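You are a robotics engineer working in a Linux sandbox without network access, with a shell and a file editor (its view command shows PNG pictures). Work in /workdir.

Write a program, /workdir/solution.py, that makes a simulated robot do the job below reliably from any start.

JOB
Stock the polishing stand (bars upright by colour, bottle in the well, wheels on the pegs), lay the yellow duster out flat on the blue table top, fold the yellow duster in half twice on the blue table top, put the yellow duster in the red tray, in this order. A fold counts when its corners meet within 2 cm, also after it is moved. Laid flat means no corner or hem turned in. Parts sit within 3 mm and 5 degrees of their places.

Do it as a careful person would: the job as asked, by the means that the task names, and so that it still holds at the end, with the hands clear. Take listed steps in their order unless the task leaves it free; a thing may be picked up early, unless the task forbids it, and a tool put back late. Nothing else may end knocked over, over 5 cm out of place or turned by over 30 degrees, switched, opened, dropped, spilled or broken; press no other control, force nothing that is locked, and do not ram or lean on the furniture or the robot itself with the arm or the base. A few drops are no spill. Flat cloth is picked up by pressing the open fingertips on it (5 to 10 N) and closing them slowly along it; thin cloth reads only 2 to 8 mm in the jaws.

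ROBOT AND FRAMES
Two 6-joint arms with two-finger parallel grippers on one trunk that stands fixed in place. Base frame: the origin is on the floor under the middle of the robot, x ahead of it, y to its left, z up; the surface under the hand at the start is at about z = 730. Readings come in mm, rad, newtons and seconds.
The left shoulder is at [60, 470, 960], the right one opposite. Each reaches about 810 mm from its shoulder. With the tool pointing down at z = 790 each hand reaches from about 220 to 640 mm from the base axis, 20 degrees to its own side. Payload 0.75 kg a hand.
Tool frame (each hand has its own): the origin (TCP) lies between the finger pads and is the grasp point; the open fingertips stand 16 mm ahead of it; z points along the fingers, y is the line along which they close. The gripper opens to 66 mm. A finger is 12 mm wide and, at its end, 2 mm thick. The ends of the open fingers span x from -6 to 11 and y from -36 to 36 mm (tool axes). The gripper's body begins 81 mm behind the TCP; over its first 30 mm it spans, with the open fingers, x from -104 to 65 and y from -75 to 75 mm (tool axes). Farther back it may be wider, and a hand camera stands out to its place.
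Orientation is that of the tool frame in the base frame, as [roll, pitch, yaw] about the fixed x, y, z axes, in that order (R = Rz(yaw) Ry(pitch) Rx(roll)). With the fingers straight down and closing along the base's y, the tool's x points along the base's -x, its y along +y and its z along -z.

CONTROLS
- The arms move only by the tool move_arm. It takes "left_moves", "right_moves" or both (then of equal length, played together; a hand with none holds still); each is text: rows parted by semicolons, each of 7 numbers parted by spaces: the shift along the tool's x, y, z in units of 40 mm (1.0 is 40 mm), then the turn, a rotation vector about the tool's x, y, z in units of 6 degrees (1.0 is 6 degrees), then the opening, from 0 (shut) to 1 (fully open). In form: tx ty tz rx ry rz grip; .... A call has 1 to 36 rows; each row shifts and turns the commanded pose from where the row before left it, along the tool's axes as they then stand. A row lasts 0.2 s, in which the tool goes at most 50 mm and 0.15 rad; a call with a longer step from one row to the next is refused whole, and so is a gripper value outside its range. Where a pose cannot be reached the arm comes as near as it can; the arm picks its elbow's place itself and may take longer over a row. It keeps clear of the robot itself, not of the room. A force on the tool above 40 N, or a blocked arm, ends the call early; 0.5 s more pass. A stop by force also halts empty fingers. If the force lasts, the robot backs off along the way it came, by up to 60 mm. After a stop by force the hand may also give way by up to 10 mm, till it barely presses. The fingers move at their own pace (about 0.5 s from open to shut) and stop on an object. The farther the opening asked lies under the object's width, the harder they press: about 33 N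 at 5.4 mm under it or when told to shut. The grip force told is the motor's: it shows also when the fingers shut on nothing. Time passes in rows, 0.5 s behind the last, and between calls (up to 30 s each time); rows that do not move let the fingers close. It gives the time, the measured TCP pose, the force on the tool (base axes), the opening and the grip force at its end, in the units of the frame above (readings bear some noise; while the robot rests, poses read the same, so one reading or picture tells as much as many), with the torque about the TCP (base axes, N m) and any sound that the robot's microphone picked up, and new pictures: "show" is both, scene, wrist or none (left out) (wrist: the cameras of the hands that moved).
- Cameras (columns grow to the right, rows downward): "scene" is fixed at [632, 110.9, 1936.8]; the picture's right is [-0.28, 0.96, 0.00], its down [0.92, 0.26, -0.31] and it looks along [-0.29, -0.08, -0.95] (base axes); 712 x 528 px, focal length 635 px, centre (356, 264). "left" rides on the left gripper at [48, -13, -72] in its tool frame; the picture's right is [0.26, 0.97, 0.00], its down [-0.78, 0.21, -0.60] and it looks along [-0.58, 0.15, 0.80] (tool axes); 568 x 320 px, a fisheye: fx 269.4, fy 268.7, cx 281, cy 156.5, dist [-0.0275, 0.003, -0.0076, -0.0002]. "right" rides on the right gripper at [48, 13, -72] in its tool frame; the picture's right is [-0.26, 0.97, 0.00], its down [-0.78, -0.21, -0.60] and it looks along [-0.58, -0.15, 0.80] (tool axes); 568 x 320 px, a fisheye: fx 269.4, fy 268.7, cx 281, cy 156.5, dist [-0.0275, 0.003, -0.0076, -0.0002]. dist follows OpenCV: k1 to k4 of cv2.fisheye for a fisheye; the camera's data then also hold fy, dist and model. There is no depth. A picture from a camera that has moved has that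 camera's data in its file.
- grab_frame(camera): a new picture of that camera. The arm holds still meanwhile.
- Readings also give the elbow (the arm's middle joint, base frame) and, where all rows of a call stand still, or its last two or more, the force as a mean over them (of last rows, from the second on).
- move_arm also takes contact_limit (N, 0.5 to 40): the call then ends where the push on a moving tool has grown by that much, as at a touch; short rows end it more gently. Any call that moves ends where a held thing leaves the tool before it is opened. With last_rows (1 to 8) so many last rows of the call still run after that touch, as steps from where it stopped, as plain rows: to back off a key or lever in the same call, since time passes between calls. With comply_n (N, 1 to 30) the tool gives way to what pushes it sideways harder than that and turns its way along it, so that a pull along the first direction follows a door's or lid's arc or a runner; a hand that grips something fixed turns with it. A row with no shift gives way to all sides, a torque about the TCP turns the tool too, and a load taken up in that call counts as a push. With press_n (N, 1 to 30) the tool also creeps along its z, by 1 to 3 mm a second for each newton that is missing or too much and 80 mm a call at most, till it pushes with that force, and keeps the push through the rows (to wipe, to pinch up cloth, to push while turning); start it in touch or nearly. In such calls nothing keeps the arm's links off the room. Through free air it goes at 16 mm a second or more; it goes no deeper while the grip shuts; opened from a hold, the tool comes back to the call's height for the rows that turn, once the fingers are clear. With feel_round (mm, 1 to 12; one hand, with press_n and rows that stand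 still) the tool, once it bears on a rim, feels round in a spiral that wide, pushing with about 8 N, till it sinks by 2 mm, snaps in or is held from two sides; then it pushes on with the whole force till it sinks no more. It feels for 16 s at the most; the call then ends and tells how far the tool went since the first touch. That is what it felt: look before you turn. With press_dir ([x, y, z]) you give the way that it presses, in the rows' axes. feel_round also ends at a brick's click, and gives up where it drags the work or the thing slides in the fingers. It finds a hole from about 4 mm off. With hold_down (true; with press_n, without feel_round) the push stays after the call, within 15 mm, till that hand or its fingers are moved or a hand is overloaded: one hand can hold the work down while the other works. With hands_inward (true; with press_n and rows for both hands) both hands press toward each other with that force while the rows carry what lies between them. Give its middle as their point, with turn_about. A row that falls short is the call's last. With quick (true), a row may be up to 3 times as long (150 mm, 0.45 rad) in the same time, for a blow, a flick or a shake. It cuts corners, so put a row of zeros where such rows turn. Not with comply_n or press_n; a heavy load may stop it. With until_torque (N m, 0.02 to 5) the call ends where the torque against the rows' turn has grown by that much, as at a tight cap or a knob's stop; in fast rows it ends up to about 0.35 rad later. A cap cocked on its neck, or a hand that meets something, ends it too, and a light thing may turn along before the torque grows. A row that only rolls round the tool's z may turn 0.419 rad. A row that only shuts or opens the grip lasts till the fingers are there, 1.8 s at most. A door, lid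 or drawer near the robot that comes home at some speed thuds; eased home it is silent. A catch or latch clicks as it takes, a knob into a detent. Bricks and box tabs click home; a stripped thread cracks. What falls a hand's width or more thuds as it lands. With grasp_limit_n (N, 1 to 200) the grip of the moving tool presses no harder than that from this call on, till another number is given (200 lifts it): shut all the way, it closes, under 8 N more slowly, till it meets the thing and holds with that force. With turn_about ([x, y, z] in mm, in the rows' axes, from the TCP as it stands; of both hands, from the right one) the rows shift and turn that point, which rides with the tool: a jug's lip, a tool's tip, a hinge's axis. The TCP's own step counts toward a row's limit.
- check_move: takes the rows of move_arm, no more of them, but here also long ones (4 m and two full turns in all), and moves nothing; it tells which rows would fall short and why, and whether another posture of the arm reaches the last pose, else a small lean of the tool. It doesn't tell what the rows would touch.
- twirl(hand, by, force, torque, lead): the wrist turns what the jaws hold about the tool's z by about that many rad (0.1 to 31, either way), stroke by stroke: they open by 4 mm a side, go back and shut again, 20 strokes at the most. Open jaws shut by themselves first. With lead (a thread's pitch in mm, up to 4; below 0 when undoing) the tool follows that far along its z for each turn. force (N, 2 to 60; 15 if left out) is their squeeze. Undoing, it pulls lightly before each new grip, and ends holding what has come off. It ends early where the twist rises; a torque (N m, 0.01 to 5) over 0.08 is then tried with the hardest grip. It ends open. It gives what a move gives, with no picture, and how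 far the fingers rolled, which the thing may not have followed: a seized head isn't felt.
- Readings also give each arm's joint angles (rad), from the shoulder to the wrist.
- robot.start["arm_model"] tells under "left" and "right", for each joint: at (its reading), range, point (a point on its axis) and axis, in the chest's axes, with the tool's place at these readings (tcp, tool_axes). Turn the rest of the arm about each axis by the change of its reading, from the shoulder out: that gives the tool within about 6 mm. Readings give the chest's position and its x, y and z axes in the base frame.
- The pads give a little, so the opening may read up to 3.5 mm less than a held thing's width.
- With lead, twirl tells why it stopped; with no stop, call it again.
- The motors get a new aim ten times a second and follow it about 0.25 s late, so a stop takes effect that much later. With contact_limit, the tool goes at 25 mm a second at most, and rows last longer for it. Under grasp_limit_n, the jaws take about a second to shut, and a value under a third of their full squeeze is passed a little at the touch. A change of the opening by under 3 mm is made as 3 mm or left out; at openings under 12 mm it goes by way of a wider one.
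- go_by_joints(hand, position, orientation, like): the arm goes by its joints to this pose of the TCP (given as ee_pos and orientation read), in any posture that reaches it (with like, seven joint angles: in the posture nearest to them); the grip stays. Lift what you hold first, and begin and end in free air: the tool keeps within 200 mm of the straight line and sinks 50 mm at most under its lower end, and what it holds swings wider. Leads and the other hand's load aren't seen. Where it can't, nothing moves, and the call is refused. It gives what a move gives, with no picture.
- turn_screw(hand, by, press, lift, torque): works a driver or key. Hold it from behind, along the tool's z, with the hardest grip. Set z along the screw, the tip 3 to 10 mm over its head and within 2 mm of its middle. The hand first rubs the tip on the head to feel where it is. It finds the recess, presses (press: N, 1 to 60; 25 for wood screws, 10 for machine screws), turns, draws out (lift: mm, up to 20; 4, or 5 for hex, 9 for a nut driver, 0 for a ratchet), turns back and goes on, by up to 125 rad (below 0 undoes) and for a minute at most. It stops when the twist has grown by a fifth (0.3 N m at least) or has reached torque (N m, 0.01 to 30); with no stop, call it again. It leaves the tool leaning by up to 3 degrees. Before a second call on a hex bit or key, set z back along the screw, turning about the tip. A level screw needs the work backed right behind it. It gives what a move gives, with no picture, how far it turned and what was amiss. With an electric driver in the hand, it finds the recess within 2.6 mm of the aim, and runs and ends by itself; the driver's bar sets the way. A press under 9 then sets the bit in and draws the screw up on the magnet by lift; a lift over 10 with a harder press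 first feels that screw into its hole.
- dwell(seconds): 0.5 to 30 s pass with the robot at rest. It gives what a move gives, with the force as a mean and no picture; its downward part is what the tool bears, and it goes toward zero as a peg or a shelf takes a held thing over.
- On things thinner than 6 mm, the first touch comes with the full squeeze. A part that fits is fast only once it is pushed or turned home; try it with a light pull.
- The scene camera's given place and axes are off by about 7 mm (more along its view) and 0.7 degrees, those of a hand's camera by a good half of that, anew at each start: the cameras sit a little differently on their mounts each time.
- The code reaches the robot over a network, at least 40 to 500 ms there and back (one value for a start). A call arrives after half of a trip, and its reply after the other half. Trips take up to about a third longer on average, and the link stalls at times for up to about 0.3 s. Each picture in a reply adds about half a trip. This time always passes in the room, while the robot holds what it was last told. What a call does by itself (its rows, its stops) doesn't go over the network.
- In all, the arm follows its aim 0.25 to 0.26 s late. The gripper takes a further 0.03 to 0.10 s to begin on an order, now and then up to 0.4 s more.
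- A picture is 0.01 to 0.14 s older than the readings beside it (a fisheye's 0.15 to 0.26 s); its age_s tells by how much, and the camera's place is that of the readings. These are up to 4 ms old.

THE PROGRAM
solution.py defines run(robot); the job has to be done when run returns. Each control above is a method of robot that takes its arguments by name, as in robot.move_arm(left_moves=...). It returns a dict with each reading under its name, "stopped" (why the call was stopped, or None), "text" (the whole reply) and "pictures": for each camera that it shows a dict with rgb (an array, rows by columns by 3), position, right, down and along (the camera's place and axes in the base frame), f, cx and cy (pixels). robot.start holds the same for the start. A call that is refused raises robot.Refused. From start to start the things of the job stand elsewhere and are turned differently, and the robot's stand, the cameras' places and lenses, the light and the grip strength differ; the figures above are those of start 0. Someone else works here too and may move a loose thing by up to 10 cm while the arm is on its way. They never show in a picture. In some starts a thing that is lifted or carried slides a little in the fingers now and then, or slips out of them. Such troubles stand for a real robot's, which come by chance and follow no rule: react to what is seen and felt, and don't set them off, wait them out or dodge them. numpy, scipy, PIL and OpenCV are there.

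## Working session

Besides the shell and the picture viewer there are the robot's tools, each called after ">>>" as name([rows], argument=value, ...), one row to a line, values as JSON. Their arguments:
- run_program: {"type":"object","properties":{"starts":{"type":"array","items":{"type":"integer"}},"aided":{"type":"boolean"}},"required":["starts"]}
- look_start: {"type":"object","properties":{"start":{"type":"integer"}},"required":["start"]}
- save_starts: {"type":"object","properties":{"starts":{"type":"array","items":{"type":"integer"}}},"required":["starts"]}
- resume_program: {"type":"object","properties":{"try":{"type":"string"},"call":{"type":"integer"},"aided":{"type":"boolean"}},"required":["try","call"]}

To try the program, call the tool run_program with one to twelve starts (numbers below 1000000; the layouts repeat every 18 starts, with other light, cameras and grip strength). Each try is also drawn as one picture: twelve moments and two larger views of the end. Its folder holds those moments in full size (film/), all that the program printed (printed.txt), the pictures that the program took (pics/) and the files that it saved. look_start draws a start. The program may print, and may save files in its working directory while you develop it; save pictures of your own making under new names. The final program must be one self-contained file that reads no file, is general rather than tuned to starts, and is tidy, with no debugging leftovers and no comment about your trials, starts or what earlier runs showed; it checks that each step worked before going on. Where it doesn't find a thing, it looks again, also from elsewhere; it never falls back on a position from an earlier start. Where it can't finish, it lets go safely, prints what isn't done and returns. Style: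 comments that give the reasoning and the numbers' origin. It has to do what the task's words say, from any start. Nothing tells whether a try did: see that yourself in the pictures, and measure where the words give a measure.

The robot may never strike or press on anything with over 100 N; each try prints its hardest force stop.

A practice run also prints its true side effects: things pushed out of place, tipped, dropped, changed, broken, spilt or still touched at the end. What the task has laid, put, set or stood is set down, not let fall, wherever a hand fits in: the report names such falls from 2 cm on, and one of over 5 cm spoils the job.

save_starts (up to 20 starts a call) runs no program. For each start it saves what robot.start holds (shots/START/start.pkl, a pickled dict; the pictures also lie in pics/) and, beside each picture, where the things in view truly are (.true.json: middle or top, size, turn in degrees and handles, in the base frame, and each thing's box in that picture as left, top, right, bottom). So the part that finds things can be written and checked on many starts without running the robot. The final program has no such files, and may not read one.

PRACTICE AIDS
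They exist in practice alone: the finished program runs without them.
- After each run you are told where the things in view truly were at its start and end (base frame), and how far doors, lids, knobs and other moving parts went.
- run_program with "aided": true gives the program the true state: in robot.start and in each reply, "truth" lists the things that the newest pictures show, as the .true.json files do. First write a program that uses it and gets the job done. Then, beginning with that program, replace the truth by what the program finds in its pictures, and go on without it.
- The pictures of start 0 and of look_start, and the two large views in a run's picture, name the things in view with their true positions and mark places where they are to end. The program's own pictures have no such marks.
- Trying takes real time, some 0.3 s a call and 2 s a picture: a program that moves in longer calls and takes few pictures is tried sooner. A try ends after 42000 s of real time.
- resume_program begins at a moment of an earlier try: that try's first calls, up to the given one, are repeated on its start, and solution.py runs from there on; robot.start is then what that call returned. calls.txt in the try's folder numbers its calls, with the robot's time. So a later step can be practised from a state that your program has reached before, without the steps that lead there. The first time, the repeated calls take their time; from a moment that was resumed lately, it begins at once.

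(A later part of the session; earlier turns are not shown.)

View /workdir/v/a.png

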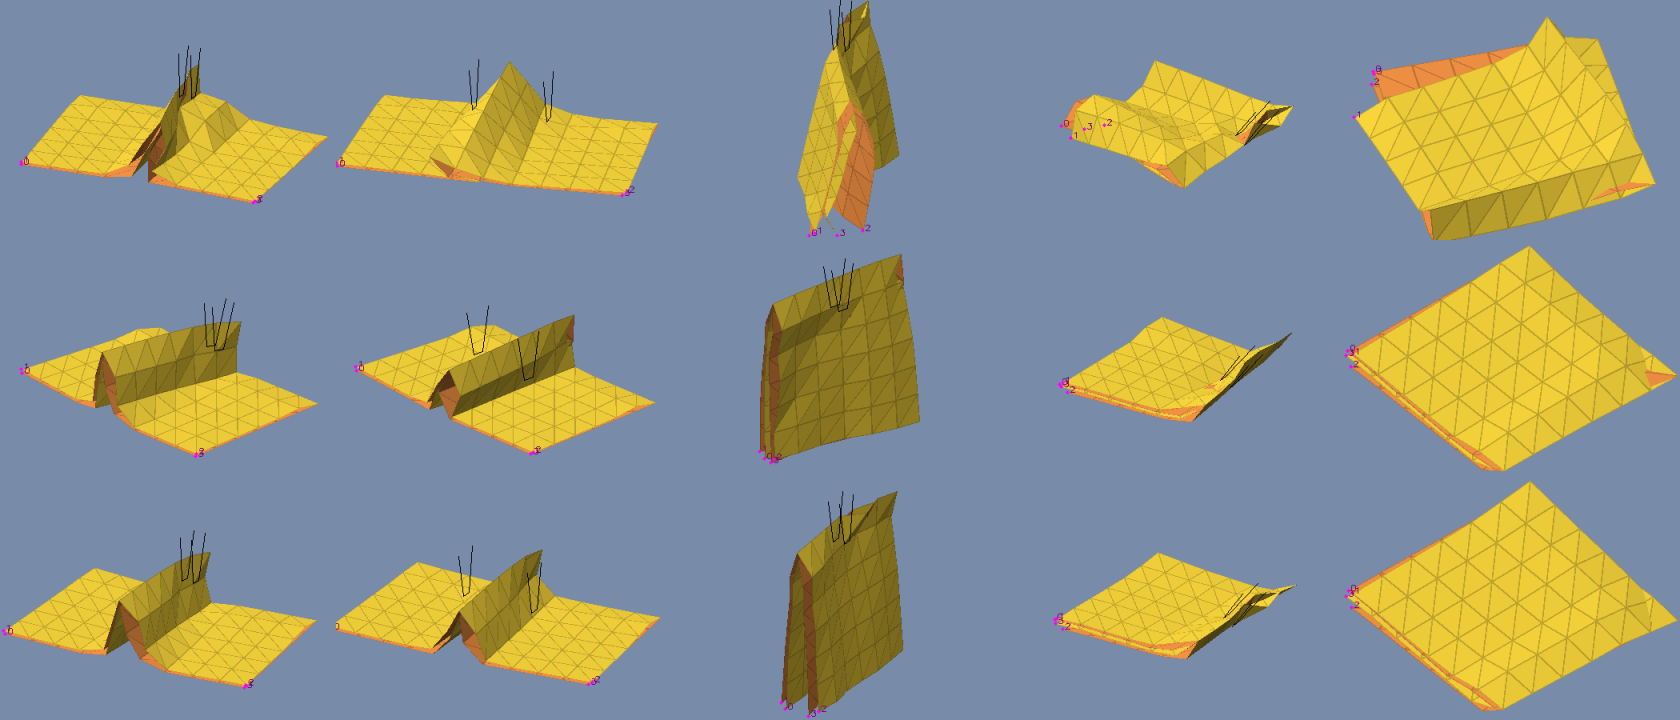

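```bash
cd /workdir; cat b.sh; cat dev/queue.txt; cat dev/resume.txt; wc -l src/*.py dev/folds.py dev/exp.py dev/debug.py; cat dev/folds.py
```

```text
#!/bin/sh
cat dev/exp.py dev/folds.py dev/$1.py > /tmp/main.py && python3 build.py /tmp/main.py

079_start0/ck300.pkl
079_start0/ck280.pkl
093_start0/ck300.pkl
101_start36/ck252.pkl
101_start36/ck236.pkl
101_start41/ck239.pkl
101_start41/ck223.pkl
101_start43/ck401.pkl
101_start47/ck262.pkl
101_start47/ck246.pkl
101_start37/ck255.pkl
101_start37/ck271.pkl
101_start40/ck220.pkl
101_start36/ck278.pkl
109_start54/ck236.pkl
109_start54/ck252.pkl
109_start49/ck246.pkl
109_start49/ck262.pkl
   103 src/00_head.py
   218 src/10_arm.py
   219 src/20_vision.py
   296 src/30_world.py
   218 src/40_parts.py
    78 src/45_room.py
   365 src/50_stock.py
   232 src/55_cloth.py
   254 src/60_hands.py
   326 src/70_duster.py
   119 src/80_fold.py
    35 src/90_job.py
   209 dev/folds.py
    40 dev/exp.py
    93 dev/debug.py
  2805 total
def rel(w, tag):
    w.release(); cloth = w.duster(); report(w, tag, cloth); return cloth
def G(**k): globals().update(k)
def side_look(w, cloth, arm=None, sx=1, sy=1):
    """low views of the corner stack"""
    arm = arm or w.left
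    m, ahead, size = cloth.frame(); corner = m + sx * size[0] / 2 * ahead + sy * size[1] / 2 * left_of(ahead)
    for yaw, lean, back, h in ((-135, -10, -10, 50),):
        way = rot_z(yaw * DEG)[:2, 0]
        pose = tips_at(at(corner - back * way, h), angle_of(way), lean * DEG)
        gap = w.obstacles().clearance(pose(hand_points(66)))
        note('side', yaw, lean, arm.room(pose), gap)
        if arm.room(pose) > 0.02 and gap > 5:
            w.fly(arm, pose, opening=66); w.look(arm)
    w.go(arm, hovering(arm.pose, FLIGHT)); w.park()
def f1b(w, cloth, gap=30., sweep=60., yaw=-8*DEG):
    middle, ahead, _ = cloth.frame()
    corners = cloth.quad()
    right, left = (corners[np.argsort(side * corners @ left_of(ahead))[:2]].mean(0) for side in (1, -1))
    across = unit(left - right)
    centre, width = cloth.chord((left + right) / 2, across, 24)
    pair = w.best_pair(*(w.pinch_options(arm, centre + side * (width / 2 - 8) * across, across, (0,), SPINE_SPAN)
                            for arm, side in zip(w.arms, (1, -1))))
    apart = w.pinch_both(*pair[1:], SPINE_SPAN, together=True) + 4 + np.clip(0.7 * (SIDE - width), 0, 6)
    hang, end = HALF - SPINE_SPAN / 2 + 3, np.array([PLATFORM_X + 110, 7 + np.clip(90, w.lane[0] + HALF + 30, w.lane[1] - HALF - gap)]); X = rot_z(yaw)[:2, 0]
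    start = end + (hang + sweep) * X
    lay = [(hang + sweep - 12, hang + 2), (hang, 0.86 * hang), (0.72 * hang, 0.72 * hang), (0.45 * hang, 0.56 * hang),
           (0.2 * hang, 0.32 * hang), (3, 22), (0, 9)]
    w.carry_both([at(middle, 0.6 * hang), at(middle, hang + 25), at(start, hang + 25)], apart, 15, yaw=yaw)
    w.carry_both([at(end + step * X, height) for step, height in lay], apart, 14, yaw=yaw)
    w.let_go(*w.arms)
    return rel(w, 'f1b')
def pitched(w, arm, stations, heading, lean, way, speed=13, opening=None):
    """stations: x, y, height, pitch (deg, hand leading along way)"""
    sign = -np.sign(cross(rot_z(heading)[:2, 0], way))
    rows = paced([(*tips(arm), 1.5 * w.pitch, w.lean), *((x, y, TABLE_Z + h, 1.5 * p, min(lean, 5 * DEG)) for x, y, h, p in stations)], speed)[1:]; w.lean = min(lean, 5 * DEG)
    path = [tips_at(r[:3], heading, r[4], sign * r[3] / 1.5 * DEG) for r in rows]
    columns, body = w.obstacles(), hand_points(opening or 8)
    note('path room', min(arm.room(p) for p in path), 'gap', min(columns.clearance(p(body)) for p in path), 'low', min(p(HAND_BODY)[:, 2].min() for p in path) - TABLE_Z)
    w.pitch = stations[-1][3]
    return w.play({arm: path}, None if opening is None else {arm: opening})
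def f2p(w, cloth, span=60., aside=5., tab=50., top=60., land=35., low=18., spy=True, rel_mode='comb', tag='f2p'):
    arm, (middle, ahead, size) = w.left, cloth.frame()
    end, out = cloth.end(-left_of(ahead), size[0], middle, 90)
    far, way = cloth.end(left_of(ahead), size[0], middle, 90)
    edge = cloth.nearest(end - aside * ahead)
    w.straddle(arm, edge, -out, span, 2.4)
    heading = heading_of(arm.pose); lean = np.arcsin(arm.pose.R[:2, 2] @ rot_z(heading)[:2, 0]); w.pitch = 0.; w.lean = lean
    start = tips(arm)[:2]; goal = far - aside * ahead - tab * way; run = goal - start
    note('tab', SIDE - (far - start) @ way, 'run', run, 'heading', heading / DEG, 'lean', lean / DEG)
    if spy: w.look(arm); cloth_truth(w, 'held!')
    S = lambda *rows: [(*(start + part * run), h, p) for part, h, p in rows]
    pitched(w, arm, S((0.06, 29, 0.15 * top), (0.25, 78, 0.6 * top), (0.45, 95, top)), heading, lean, way)
    if spy: w.look(arm); cloth_truth(w, 'apex!')
    pitched(w, arm, S((0.6, 90, top), (0.78, 67, top), (0.95, 38, (top + land) / 2), (1, low, land)), heading, lean, way)
    if spy: w.look(arm); cloth_truth(w, 'down!')
    # the lower (front) finger stays
    here = arm.pose; up = here.R[:, 1] * np.sign(here.R[2, 1])
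    w.play({arm: [here.moved(up * k / 2) for k in (13, 22)]}, {arm: [13, 22]})
    if spy: w.look(arm); cloth_truth(w, 'open!')
    here = arm.pose
    if rel_mode == 'comb':
        w.go(arm, here.moved(np.r_[30 * way, 6]), here.moved(np.r_[50 * way, 25]), speed=10)
    w.go(arm, hovering(arm.pose, FLIGHT), speed=15)
    return rel(w, tag)
def t5(w, cloth, mode, span=52., thick=4., aside=0., spy=False, rim=False):
    arm, (middle, ahead, size) = w.left, cloth.frame()
    out = {'A': -left_of(ahead), 'B': left_of(ahead), 'C': -ahead}[mode]
    edge, out = cloth.end(out, 146, middle, 60)
    w.straddle(arm, cloth.nearest(edge + aside * left_of(out)), -out, span, thick)
    if spy: w.look(arm); cloth_truth(w, 'held!')
    ways = [s * w.tray.R[:2, k] for s in (1, -1) for k in (0, 1)]; way = max(ways, key=lambda v: v @ out)
    here = tips(arm)[:2]; tab = max(30., size.mean() / 2 - (here - middle) @ out)
    end, heading = w.tray.p[:2] + (80 - tab) * way + aside * left_of(way), heading_of(arm.pose) + wrap(angle_of(way) - angle_of(out))
    note('tab', tab); hang = 146 - tab + 8
    if mode == 'B':
        w.carry(arm, [at(here, 45), at(here + 30 * out, 65), at(end - 50 * way, 60), at(end - 10 * way, 35), at(end, 20)], heading, 12)
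    else:
        start = end - (hang + (110 if rim else 18)) * way
        w.carry(arm, [at(here - 20 * out, 55), at(here - 60 * out, hang + 20), at(here - 60 * out, hang + 50), at(start, hang + 50)], heading, 15)
        if spy: w.look(arm); cloth_truth(w, 'hang!')
        lay = [(hang + 12, hang + 8), (hang - 10, 0.86 * hang), (0.68 * hang, 0.72 * hang), (0.45 * hang, 0.56 * hang), (0.2 * hang, 0.32 * hang + 4), (0, 18)]
        if rim: lay = [(hang + 90, hang + 15), (hang + 20, 0.85 * hang), (50, 60), (10, 33), (0, 18)]
        w.carry(arm, [at(end - step * way, height + 3) for step, height in lay], heading, 12)
    w.press(arm, PRESS, 10)
    if spy: w.look(arm); cloth_truth(w, 'down!')
    pin, level, widths = tips(arm) - np.r_[arm.width / 2 * way, 0], arm.pose.R, np.linspace(13, span - 7, 8)
    w.stroke(arm, [w.pinning(pin, level, way, width, 0.0) for width in widths], widths, PRESS)
    w.go(arm, hovering(arm.pose, FLIGHT), speed=15)
    w.release(); cloth = w.duster(11); report(w, 't5' + mode, cloth); return cloth

def peek(w, tag):
    if hasattr(w, 'rig'):
        w.rig.snap(); print('  ', tag, w.rig.s.corners().astype(int).tolist()); return
    w.look(); cloth_truth(w, tag)
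def lay_points(end, way, hang, low=9):
    lay = [(hang + 48, hang + 2), (hang, 0.86 * hang), (0.72 * hang, 0.72 * hang), (0.45 * hang, 0.56 * hang), (0.2 * hang, 0.32 * hang), (3, 22), (0, low)]
    return [at(end + step * way, height) for step, height in lay]
def f2c(w, cloth, h=45, part=0.5, z=7, lean1=35, pitch=0, span=46, side=1, look=True):
    middle, ahead, size = cloth.frame(); along = left_of(ahead); a, b = w.right, w.left
    centre, depth = cloth.chord(middle, ahead, 24)
    C = cloth.chord(centre - (depth / 2 - 25) * ahead, along, 12)[0] - 17 * ahead
    heading = angle_of(ahead) + np.pi
    w.pinch(a, tips_at(at(C, 0), heading, -10 * DEG), span)
    w.go(a, tips_at(at(C, h), heading, -lean1 * DEG), speed=10)
    peek(w, 'lifted')
    spot = C + (part * depth - 8) * ahead
    pose = tips_at(at(spot, z), angle_of(ahead), 0); note('gap', hands_gaps([pose], [a.pose]), a.room(a.pose), b.room(pose))
    w.fly(b, hovering(pose, 110), opening=66)
    if look: w.look(b)
    w.go(b, pose, speed=15); w.settle({b: pose})
    widths = closing(66, 7); w.hold_still({b: widths}, len(widths), grasp_limit_n=200); note('held', b.width, tips(b))
    peek(w, 'caught')
    w.hold_still({a: 30}, 2); w.go(a, a.pose.backed(45), speed=15); w.park(a)
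    hang = HALF - 25; way = -side * along; start = tips(b)[:2]; end = middle - 73 * way
    w.carry(b, [at(start, hang + 35), at(end + (hang + 60) * way, hang + 30)], angle_of(ahead), 15)
    peek(w, 'hang')
    w.carry(b, lay_points(end, way, hang, 12), angle_of(ahead), 14)
    w.let_go(b)
def f2d(w, cloth, inset=20, lean0=20, span=46, lays=({},), off=0.):
    """one hand at the spine's middle"""
    middle, ahead, size = cloth.frame(); along = left_of(ahead); a = w.left
    centre, depth = cloth.chord(middle, ahead, 24)
    C = cloth.chord(centre - (depth / 2 - 25) * ahead, along, 12)[0] - (25 - inset) * ahead + off * along
    heading = angle_of(ahead); state = [lean0, 0]
    w.pinch(a, tips_at(at(C, 0), heading, lean0 * DEG), span)
    def move(stations, speed):
        rows = paced([(*tips(a), *state), *stations], speed)[1:]; path = [tips_at(r[:3], heading, r[3] * DEG, r[4] * DEG) for r in rows]; state[:] = rows[-1][3:]
        if min(a.room(p) for p in path) < 0: note('path', min(a.room(p) for p in path))
        w.bear({a: path})
    def lay(tip=45, side=1, pitch=0, sweep=60, low=10, first=False, back=0, speed=14, hung=True):
        way = side * along; end = middle + 85 * way; L = lean0 - tip
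        hang = (HALF - 20) * np.cos(tip * DEG) + (HALF - inset) * np.sin(tip * DEG)
        if first: move([(*at(C + 10 * ahead, 80), lean0 - 0.2 * tip, 0)], 14); peek(w, 'lifted')
        move([(*at(middle, hang + 30), L, 0), (*at(end - (hang + sweep) * way, hang + 25), L, 0)], 14)
        if hung: peek(w, 'hang')
        move([(*p, L + q * back, -side * q * pitch) for p, q in zip(lay_points(end, -way, hang, low), (0, .3, .6, .9, 1, 1, 1))], speed); peek(w, 'down')
    for k, params in enumerate(lays): lay(first=k == 0, **params)
    w.let_go(a)
def f1c(w, cloth, pitch=0, speed=14, sweep=60, drop=0.86, x=330, quick=False, pre=0, high=25, low=9):
    middle, ahead, _ = cloth.frame(); corners = cloth.quad()
    right, left = (corners[np.argsort(side * corners @ left_of(ahead))[:2]].mean(0) for side in (1, -1))
    across = unit(left - right); centre, width = cloth.chord((left + right) / 2, across, 24)
    pair = w.best_pair(*(w.pinch_options(arm, centre + side * (width / 2 - 8) * across, across, (0,), SPINE_SPAN) for arm, side in zip(w.arms, (1, -1))))
    apart = w.pinch_both(*pair[1:], SPINE_SPAN, together=True) + 4 + np.clip(0.7 * (SIDE - width), 0, 6)
    hang, y = 131., centre[1]
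    def hands(rows): return {arm: [tips_at(at((r[0], y + side * apart / 2), r[1]), -side * np.pi / 2, 10 * DEG, side * r[2] * DEG) for r in rows] for arm, side in zip(w.arms, (1, -1))}
    far = x + hang + sweep
    w.bear(hands(paced([(centre[0], 0, 0), (centre[0], hang + high, pitch), (far - pre, hang + high, pitch)], 15)[1:]))
    lay = [(far - pre, hang + high), (far, hang + high), (x + hang, drop * hang), (x + 0.72 * hang, 0.84 * drop * hang), (x + 0.45 * hang, 0.65 * drop * hang), (x + 0.2 * hang, 0.32 * hang), (x + 3, 22), (x, low)]
    w.bear(hands(paced([(*p, pitch) for p in lay], speed)[1:]))
    w.let_go(*w.arms)
def glide(w, arm, stations, speed=14, hold=True):
    """stations: x, y, height, heading, lean, pitch (degrees; pitch > 0 puts the body to the ridge's left)"""
    h, p, l = Rotation.from_matrix(arm.pose.R @ DOWN).as_euler('ZXY') / DEG
    rows = paced([(*(tips(arm) - (0, 0, TABLE_Z)), h, -l, -p), *stations], speed)[1:]
    path = [tips_at(at(r, r[2]), r[3] * DEG, r[4] * DEG, -r[5] * DEG) for r in rows]
    room = min(arm.room(p) for p in path); cols = w.obstacles(); gap = min(cols.clearance(p(hand_points(max(8, arm.width)))) for p in path)
    if room < 0.02 or gap < 5: note('path', room, gap)
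    w.bear({arm: path}) if hold else w.play({arm: path})
def f2e(w, cloth, inset=22, lean0=20, lean=-8, span=46, off=0., pitch=38, sweep=70, low=10, speed=18, yaw=15, last=None):
    middle, ahead, size = cloth.frame(); along = left_of(ahead); a = w.left
    centre, depth = cloth.chord(middle, ahead, 24)
    C = cloth.chord(centre - (depth / 2 - 25) * ahead, along, 12)[0] - (25 - inset) * ahead + off * along
    h = angle_of(ahead) / DEG
    w.pinch(a, tips_at(at(C, 0), h * DEG, lean0 * DEG), span)
    tip = np.arctan2(73 - inset, 73 - 20) * 0.5 + 0.5 * (lean0 - lean) * DEG
    hang = (HALF - 18) * np.cos(tip) + (HALF - inset) * np.sin(tip); way = rot_z(yaw * DEG)[:2, 1]
    end = np.array([w.tray.p[0] - 30, w.lane[1] - 85]); over = C + 45 * ahead
    glide(w, a, [(*(C + 10 * ahead), 80, h, lean0 - 6, 0), (*over, hang + 25, h, lean, 10)]); peek(w, 'hang')
    lay = [(hang + sweep, hang + 22), (hang, .82 * hang), (0.72 * hang, 0.68 * hang), (0.45 * hang, 0.52 * hang), (0.2 * hang, 0.29 * hang), (5, 22), (0, low)]
    glide(w, a, [(*(over - 40 * way), hang + 25, h, lean, pitch)] + [(*(end - s * way), z, yaw, lean, pitch + 12 * (z > 0.8 * hang)) for s, z in lay], speed); peek(w, 'down')
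    if last is not None: glide(w, a, [(*end, low, yaw, lean, last)])
    unhand(w, a, way)
def unhand(w, a, way):
    upper, widths = a.pose.R[:, 1] * -np.sign(a.pose.R[:2, 1] @ way), np.array([13.0, 22.0])
    w.play({a: [a.pose.moved(upper * width / 2) for width in widths]}, {a: widths})
    w.go(a, a.pose.moved(np.r_[22 * way, 8]), a.pose.moved(np.r_[40 * way, 40]), speed=12); w.go(a, hovering(a.pose, FLIGHT), speed=20)
def t6(w, cloth, inset=22, deep=22, pitch=38, lean=-8, high=70):
    middle, ahead, size = cloth.frame(); out = left_of(ahead); a = w.left; h = angle_of(ahead) / DEG
    spot = middle - (size[0] / 2 - inset) * ahead + (size[1] / 2 - deep) * out
    shut = tips_at(at(spot, 2.5), h * DEG, lean * DEG, -pitch * DEG); upper = shut.R[:, 1] * np.sign(shut.R[2, 1]); pose = shut.moved(upper * 20)
    before = pose.moved(np.r_[(deep + 10) * out, 0]); note('scoop', a.room(before), w.obstacles().clearance(before(hand_points(40))))
    w.fly(a, before.raised(60), opening=40); w.go(a, before.raised(4), speed=15); w.settle({a: before}); note('at', a.pose.p - before.p, a.force); w.look(a)
    w.go(a, pose, speed=6); note('at', a.pose.p - pose.p, a.force); w.look(a)
    widths = closing(40, 7); w.play({a: [shut.moved(upper * max(width, 6) / 2) for width in widths]}, {a: widths}); note('held', a.width); w.check_hold(a)
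    R = w.tray.R[:2, :2]; end = w.tray.p[:2] + R @ (inset - HALF / 2, HALF / 2 - deep + 10); th = angle_of(R[:, 0]) / DEG + 20; way = rot_z(th * DEG)[:2, 1]
    glide(w, a, [(*(spot + 12 * out), 40, h, lean, pitch), (*(end - 170 * way), high, th, lean, 30), (*(end - 70 * way), high, th, lean, 28)]); peek(w, 'over')
    glide(w, a, [(*(end - 15 * way), 36, th, lean, 28), (*end, 15, th, lean, 25)])
    w.let_go(a)
def f2r(w, cloth, inset=22, lean0=0, back=15, lift=55, z1=25, z2=22, span=46, off=0., pitch=38, sweep=70, low=10, speed=18, yaw=0, part=0.5, last=None, hang=118, look=False):
    middle, ahead, size = cloth.frame(); along = left_of(ahead); a = w.left
    centre, depth = cloth.chord(middle, ahead, 24)
    C = cloth.chord(centre - (depth / 2 - 25) * ahead, along, 12)[0] - (25 - inset) * ahead + off * along
    h = angle_of(ahead) / DEG; M = C + (part * depth - inset) * ahead
    w.pinch(a, tips_at(at(C, 0), h * DEG, lean0 * DEG), span)
    glide(w, a, [(*C, lift, h, lean0 + back, 0), (*C, z1, h, lean0 + back * 0.5, 0)], 12); peek(w, 'ruck')
    w.hold_still({a: [30, 66]}, 2); glide(w, a, [(*M, z1, h, 0, 0), (*M, z2, h, 0, 0)], 12, False)
    if look: w.look(a)
    peek(w, 'free')
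    widths = closing(66, 7); w.hold_still({a: widths}, len(widths), grasp_limit_n=200); note('held', a.width, tips(a)); w.check_hold(a)
    lay2(w, a, h, hang, pitch, sweep, low, speed, yaw, last)
def lay2(w, a, h, hang, pitch=38, sweep=70, low=10, speed=18, yaw=0, last=None, lean=-3):
    M = tips(a)[:2]; way = rot_z(yaw * DEG)[:2, 1]; end = np.array([M[0] + 10, w.lane[1] - 95])
    glide(w, a, [(*M, hang + 30, h, 0, 0)]); peek(w, 'hang')
    lay = [(hang + sweep, hang + 25), (hang, .82 * hang), (0.72 * hang, 0.68 * hang), (0.45 * hang, 0.52 * hang), (0.2 * hang, 0.29 * hang), (5, 22), (0, low)]
    glide(w, a, [(*(end - s * way), z, yaw, lean, pitch) for s, z in lay], speed); peek(w, 'down')
    if last is not None: glide(w, a, [(*end, low, yaw, lean, last)])
    unhand(w, a, way)
```

```bash
cd /workdir; cat src/80_fold.py src/90_job.py; cat dev/main_k5.py dev/main_g.py
```

```text
# ---------------------------------------------------------------- folding, and the tray

HALF = SIDE / 2
SPINE_SPAN = 46.0                       # a pinch this wide bends the duster sharply where the first fold is to be
OUTSIDE = 7.0                           # a finger that is to catch an edge sets down so far from it, for the camera's error
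SKEW = -8 * DEG                         # laid so turned, the strip has its right end within the left hand's reach


class Folder(Spreader):

    def fold_across(self, cloth):
        """The first fold. Both hands lift the duster by its middle line, so that the halves hang down evenly
        and no corner is bent in the jaws. Then they draw it back onto the table, with the hems trailing."""
        middle, ahead, _ = cloth.frame()
        corners = cloth.quad()
        right, left = (corners[np.argsort(side * corners @ left_of(ahead))[:2]].mean(0) for side in (1, -1))
        across = unit(left - right)
        centre, width = cloth.chord((left + right) / 2, across, 24)
        pair = self.best_pair(*(self.pinch_options(arm, centre + side * (width / 2 - 8) * across, across, (0,), SPINE_SPAN)
                                for arm, side in zip(self.arms, (1, -1))))
        if not pair:
            self.slide(cloth, -angle_of(ahead), self.bed - (5, 8))
            raise Lost
        # A little tension, and the slack that the duster lay with, keep the fold straight between the hands.
        apart = self.pinch_both(*pair[1:], SPINE_SPAN, together=True) + 4 + np.clip(0.7 * (SIDE - width), 0, 6)
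        # At both ends of the strip there has to be room for a finger: beside the stand, and beside the tray's rim.
        end = np.array([PLATFORM_X + 110, np.clip(100, self.lane[0] + HALF + 37, self.lane[1] - HALF - 29)])
        hang, way = HALF - SPINE_SPAN / 2 + 3, rot_z(SKEW)[:2, 0]
        # The hems touch down at once and are swept 60 mm along the table, so that they can't turn under.
        # Then the hands come down on the arc on which a chain that drags on the table is just taut.
        start = end + (hang + 60) * way
        lay = [(hang + 48, hang + 2), (hang, 0.86 * hang), (0.72 * hang, 0.72 * hang), (0.45 * hang, 0.56 * hang),
               (0.2 * hang, 0.32 * hang), (3, 22), (0, 9)]
        self.carry_both([at(middle, 0.6 * hang), at(middle, hang + 25), at(start, hang + 25)], apart, 15, yaw=SKEW)
        self.carry_both([at(end + step * way, height) for step, height in lay], apart, 14, yaw=SKEW)
        self.let_go(*self.arms)

    def straddle(self, arm, edge, inward, thickness, span=60.0):
        """Take all the layers at an edge: one finger pins them, while the other comes from outside and
        pushes them up into a ridge. A pinch from above would get the top layer only."""
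        level = self.pinch_pose(arm, edge + (span / 2 - OUTSIDE) * inward, left_of(inward), span=span)
        if level is None:
            raise Lost
        # The inner finger stands on the pressed layers, and the outer one has to graze the table all the same.
        pin = at(edge + (span - OUTSIDE) * inward, thickness)
        pose = self.pinning(pin, level.R, -inward, span, thickness)
        self.touch(arm, pose, span, PRESS)
        pin, widths = pin + arm.pose.p - pose.p, closing(span, 5)
        self.stroke(arm, [self.pinning(pin, level.R, -inward, max(width, 6), thickness) for width in widths], widths, PRESS)
        note("pinched", arm.name, pin - (0, 0, 730), tips(arm) - pin, arm.width)
        self.check_hold(arm)

    def fold_along(self, cloth):
        """The second fold: the left hand brings the strip's right end onto its left end."""
        arm, (middle, ahead, size) = self.left, cloth.frame()
        (edge, out), (end, way) = (cloth.end(side * left_of(ahead), size[0], middle, 90) for side in (-1, 1))
        self.straddle(arm, cloth.nearest(edge - 5 * ahead), -out, 2.4)
        # That may have drawn the strip along. The distance to its free end tells how much of it is in the jaws.
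        end = end - 5 * ahead + self.duster(2 * LAYER).beyond(end, way) * way
        start, heading = tips(arm)[:2], heading_of(arm.pose)
        tab = SIDE - (end - start) @ way
        run, free = end - tab * way - start, HALF - tab
        # The hand tips over forward, so that the loose corners fall ahead of it and aren't bent back on the strip.
        # It gives up its lean for that, which would straighten the wrist. On a higher arc the resting half would be dragged.
        lean, side = np.arcsin(arm.pose.R[:2, 2] @ rot_z(heading)[:2, 0]), -np.sign(cross(rot_z(heading)[:2, 0], way))
        arc = [(0.06, 29, 9), (0.25, 0.78 * free, 36), (0.45, 0.95 * free, 60), (0.6, 0.9 * free, 60), (0.78, 0.67 * free, 60),
               (0.95, 38, 47), (1, 18, 35)]
        rows = paced([(*tips(arm), 0), *((*at(start + part * run, height), 1.5 * pitch) for part, height, pitch in arc)], 13)[1:]
        leans = np.interp(np.arange(len(rows)), (0, 8), (lean, np.clip(lean, -5 * DEG, 5 * DEG)))
        note("tab", tab, run, lean / DEG)
        self.bear({arm: [tips_at(row[:3], heading, lean, side * row[3] / 1.5 * DEG) for row, lean in zip(rows, leans)]})
        # The lower finger stays while the jaws open. Then the upper one combs the end forward.
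        upper, widths = arm.pose.R[:, 1] * np.sign(arm.pose.R[2, 1]), np.array([13.0, 22.0])
        self.play({arm: [arm.pose.moved(upper * width / 2) for width in widths]}, {arm: widths})
        self.go(arm, arm.pose.moved(np.r_[30 * way, 6]), arm.pose.moved(np.r_[50 * way, 25]), speed=10)
        self.go(arm, hovering(arm.pose, FLIGHT), speed=15)

    def into_tray(self, cloth):
        """Take the packet by its open end, where the jaws keep the corners together, and draw it into the tray."""
        arm, (middle, ahead, size) = self.left, cloth.frame()
        edge, out = cloth.end(left_of(ahead), size[0], middle, 60)
        self.straddle(arm, cloth.nearest(edge), -out, 4.0)
        way, start = self.tray.R[:2, 1], tips(arm)[:2]
        end = self.tray.p[:2] + (10 + (start - middle) @ out) * way
        # Hung up, the layers would shift on each other. So the packet slides over the rim.
        self.carry(arm, [at(start, 45), at(start + 30 * out, 65), at(end - 50 * way, 60), at(end - 10 * way, 35), at(end, 20)],
                   heading_of(arm.pose) + angle_of(way) - angle_of(out), 12)
        # The ridge in the jaws has shifted them too. That goes back if one finger pins them while the other lets it down.
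        self.press(arm, PRESS, 10)
        pin, level, widths = tips(arm) - np.r_[arm.width / 2 * way, 0], arm.pose.R, np.linspace(13, 53, 8)
        self.stroke(arm, [self.pinning(pin, level, way, width, 0.0) for width in widths], widths, PRESS)
        self.go(arm, hovering(arm.pose, FLIGHT), speed=15)

    def in_tray(self, cloth):
        return np.abs(self.tray.inv()(np.c_[cloth.outline, np.zeros(len(cloth.outline))])[:, :2]).max() < TRAY_HALF

    def fold_and_stow(self, cloth):
        """Take the flat duster through both folds and into the tray. False if it has to be spread anew."""
        # Each step with the height at which the outline then lies, and the test that it has to pass.
        steps = [(self.fold_across, 2 * LAYER, lambda cloth: cloth.folded(SIDE)),
                 (self.fold_along, 3 * LAYER, lambda cloth: cloth.folded(HALF)),
                 (self.into_tray, 3 * LAYER + TRAY_FLOOR, lambda cloth: cloth.folded(HALF) and self.in_tray(cloth))]
        as_before = lambda cloth: cloth.flat(BLUNT + 4)
        for step, height, worked in steps:
            for _ in range(4):
                try:
                    step(cloth)
                except Lost:
                    note("LOST", step.__name__, [l.split(", in ")[1] for l in traceback.format_exc().split("\n") if ", in " in l][1:])
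                    pass
                self.release()
                cloth = self.duster(height)
                report(self, step.__name__, cloth, worked(cloth))  # dbg
                if worked(cloth) or not as_before(cloth):
                    break
            if not worked(cloth):
                return False
            as_before = worked
        return True
# ---------------------------------------------------------------- the job

def see_to_stand(world):
    """Stock the stand. Returns what isn't done."""
    try:
        world.stock()
    except Failed as reason:
        world.park()
        return [str(reason)]
    return []


def see_to_duster(world):
    """Spread, fold and stow the duster, anew if a fold comes out untidy. Returns what isn't done."""
    try:
        while not world.fold_and_stow(world.spread()):
            pass
    except (Failed, Lost):
        return ["the duster is not folded twice and in the tray"]
    return []


def run(robot):
    world = Folder(robot)
    try:
        world.calibrate()
        if not any(world.find_tray(world.look()) for _ in range(3)):
            raise Failed("the tray was not found")
        see_to_stand(world)
        # The duster has been swung about beside the stand, so that is checked once more in the end.
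        undone = see_to_duster(world) + see_to_stand(world)
    except (Failed, robot.Refused) as reason:
        undone = ["the job: %s" % reason]
    for words in undone:
        print("Not done:", words)
def run(robot):
    w = restore(Folder, robot, resumed(robot))
    try:
        job = queued(); cloth = rel(w, 'start')
        exec(job, globals(), dict(w=w, c=cloth))
    except Exception:
        note(traceback.format_exc())
import resource
PEEK = True
LIMIT = 72 * 60
_next = Spreader.next_move
def _limited(self, cloth, done):
    if time.time() - _STATE['w0'] > LIMIT: raise Failed('time')
    return _next(self, cloth, done)
Spreader.next_move = _limited
def run(robot):
    path = resumed(robot)
    w = restore(Folder, robot, path) if path else Folder(Spy(robot))
    try:
        if not path:
            w.calibrate(); w.find_tray(w.look()); note('STOCKED', see_to_stand(w)); checkpoint(w)
        note('bed', w.bed, 'RSS', resource.getrusage(0).ru_maxrss // 1024)
        w.moves_left = 200
        while time.time() - _STATE['w0'] < LIMIT - 15 * 60:
            note('DUSTER', see_to_duster(w))
        note('STAND', see_to_stand(w), 'RSS', resource.getrusage(0).ru_maxrss // 1024)
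    except Exception:
        note(traceback.format_exc())
```

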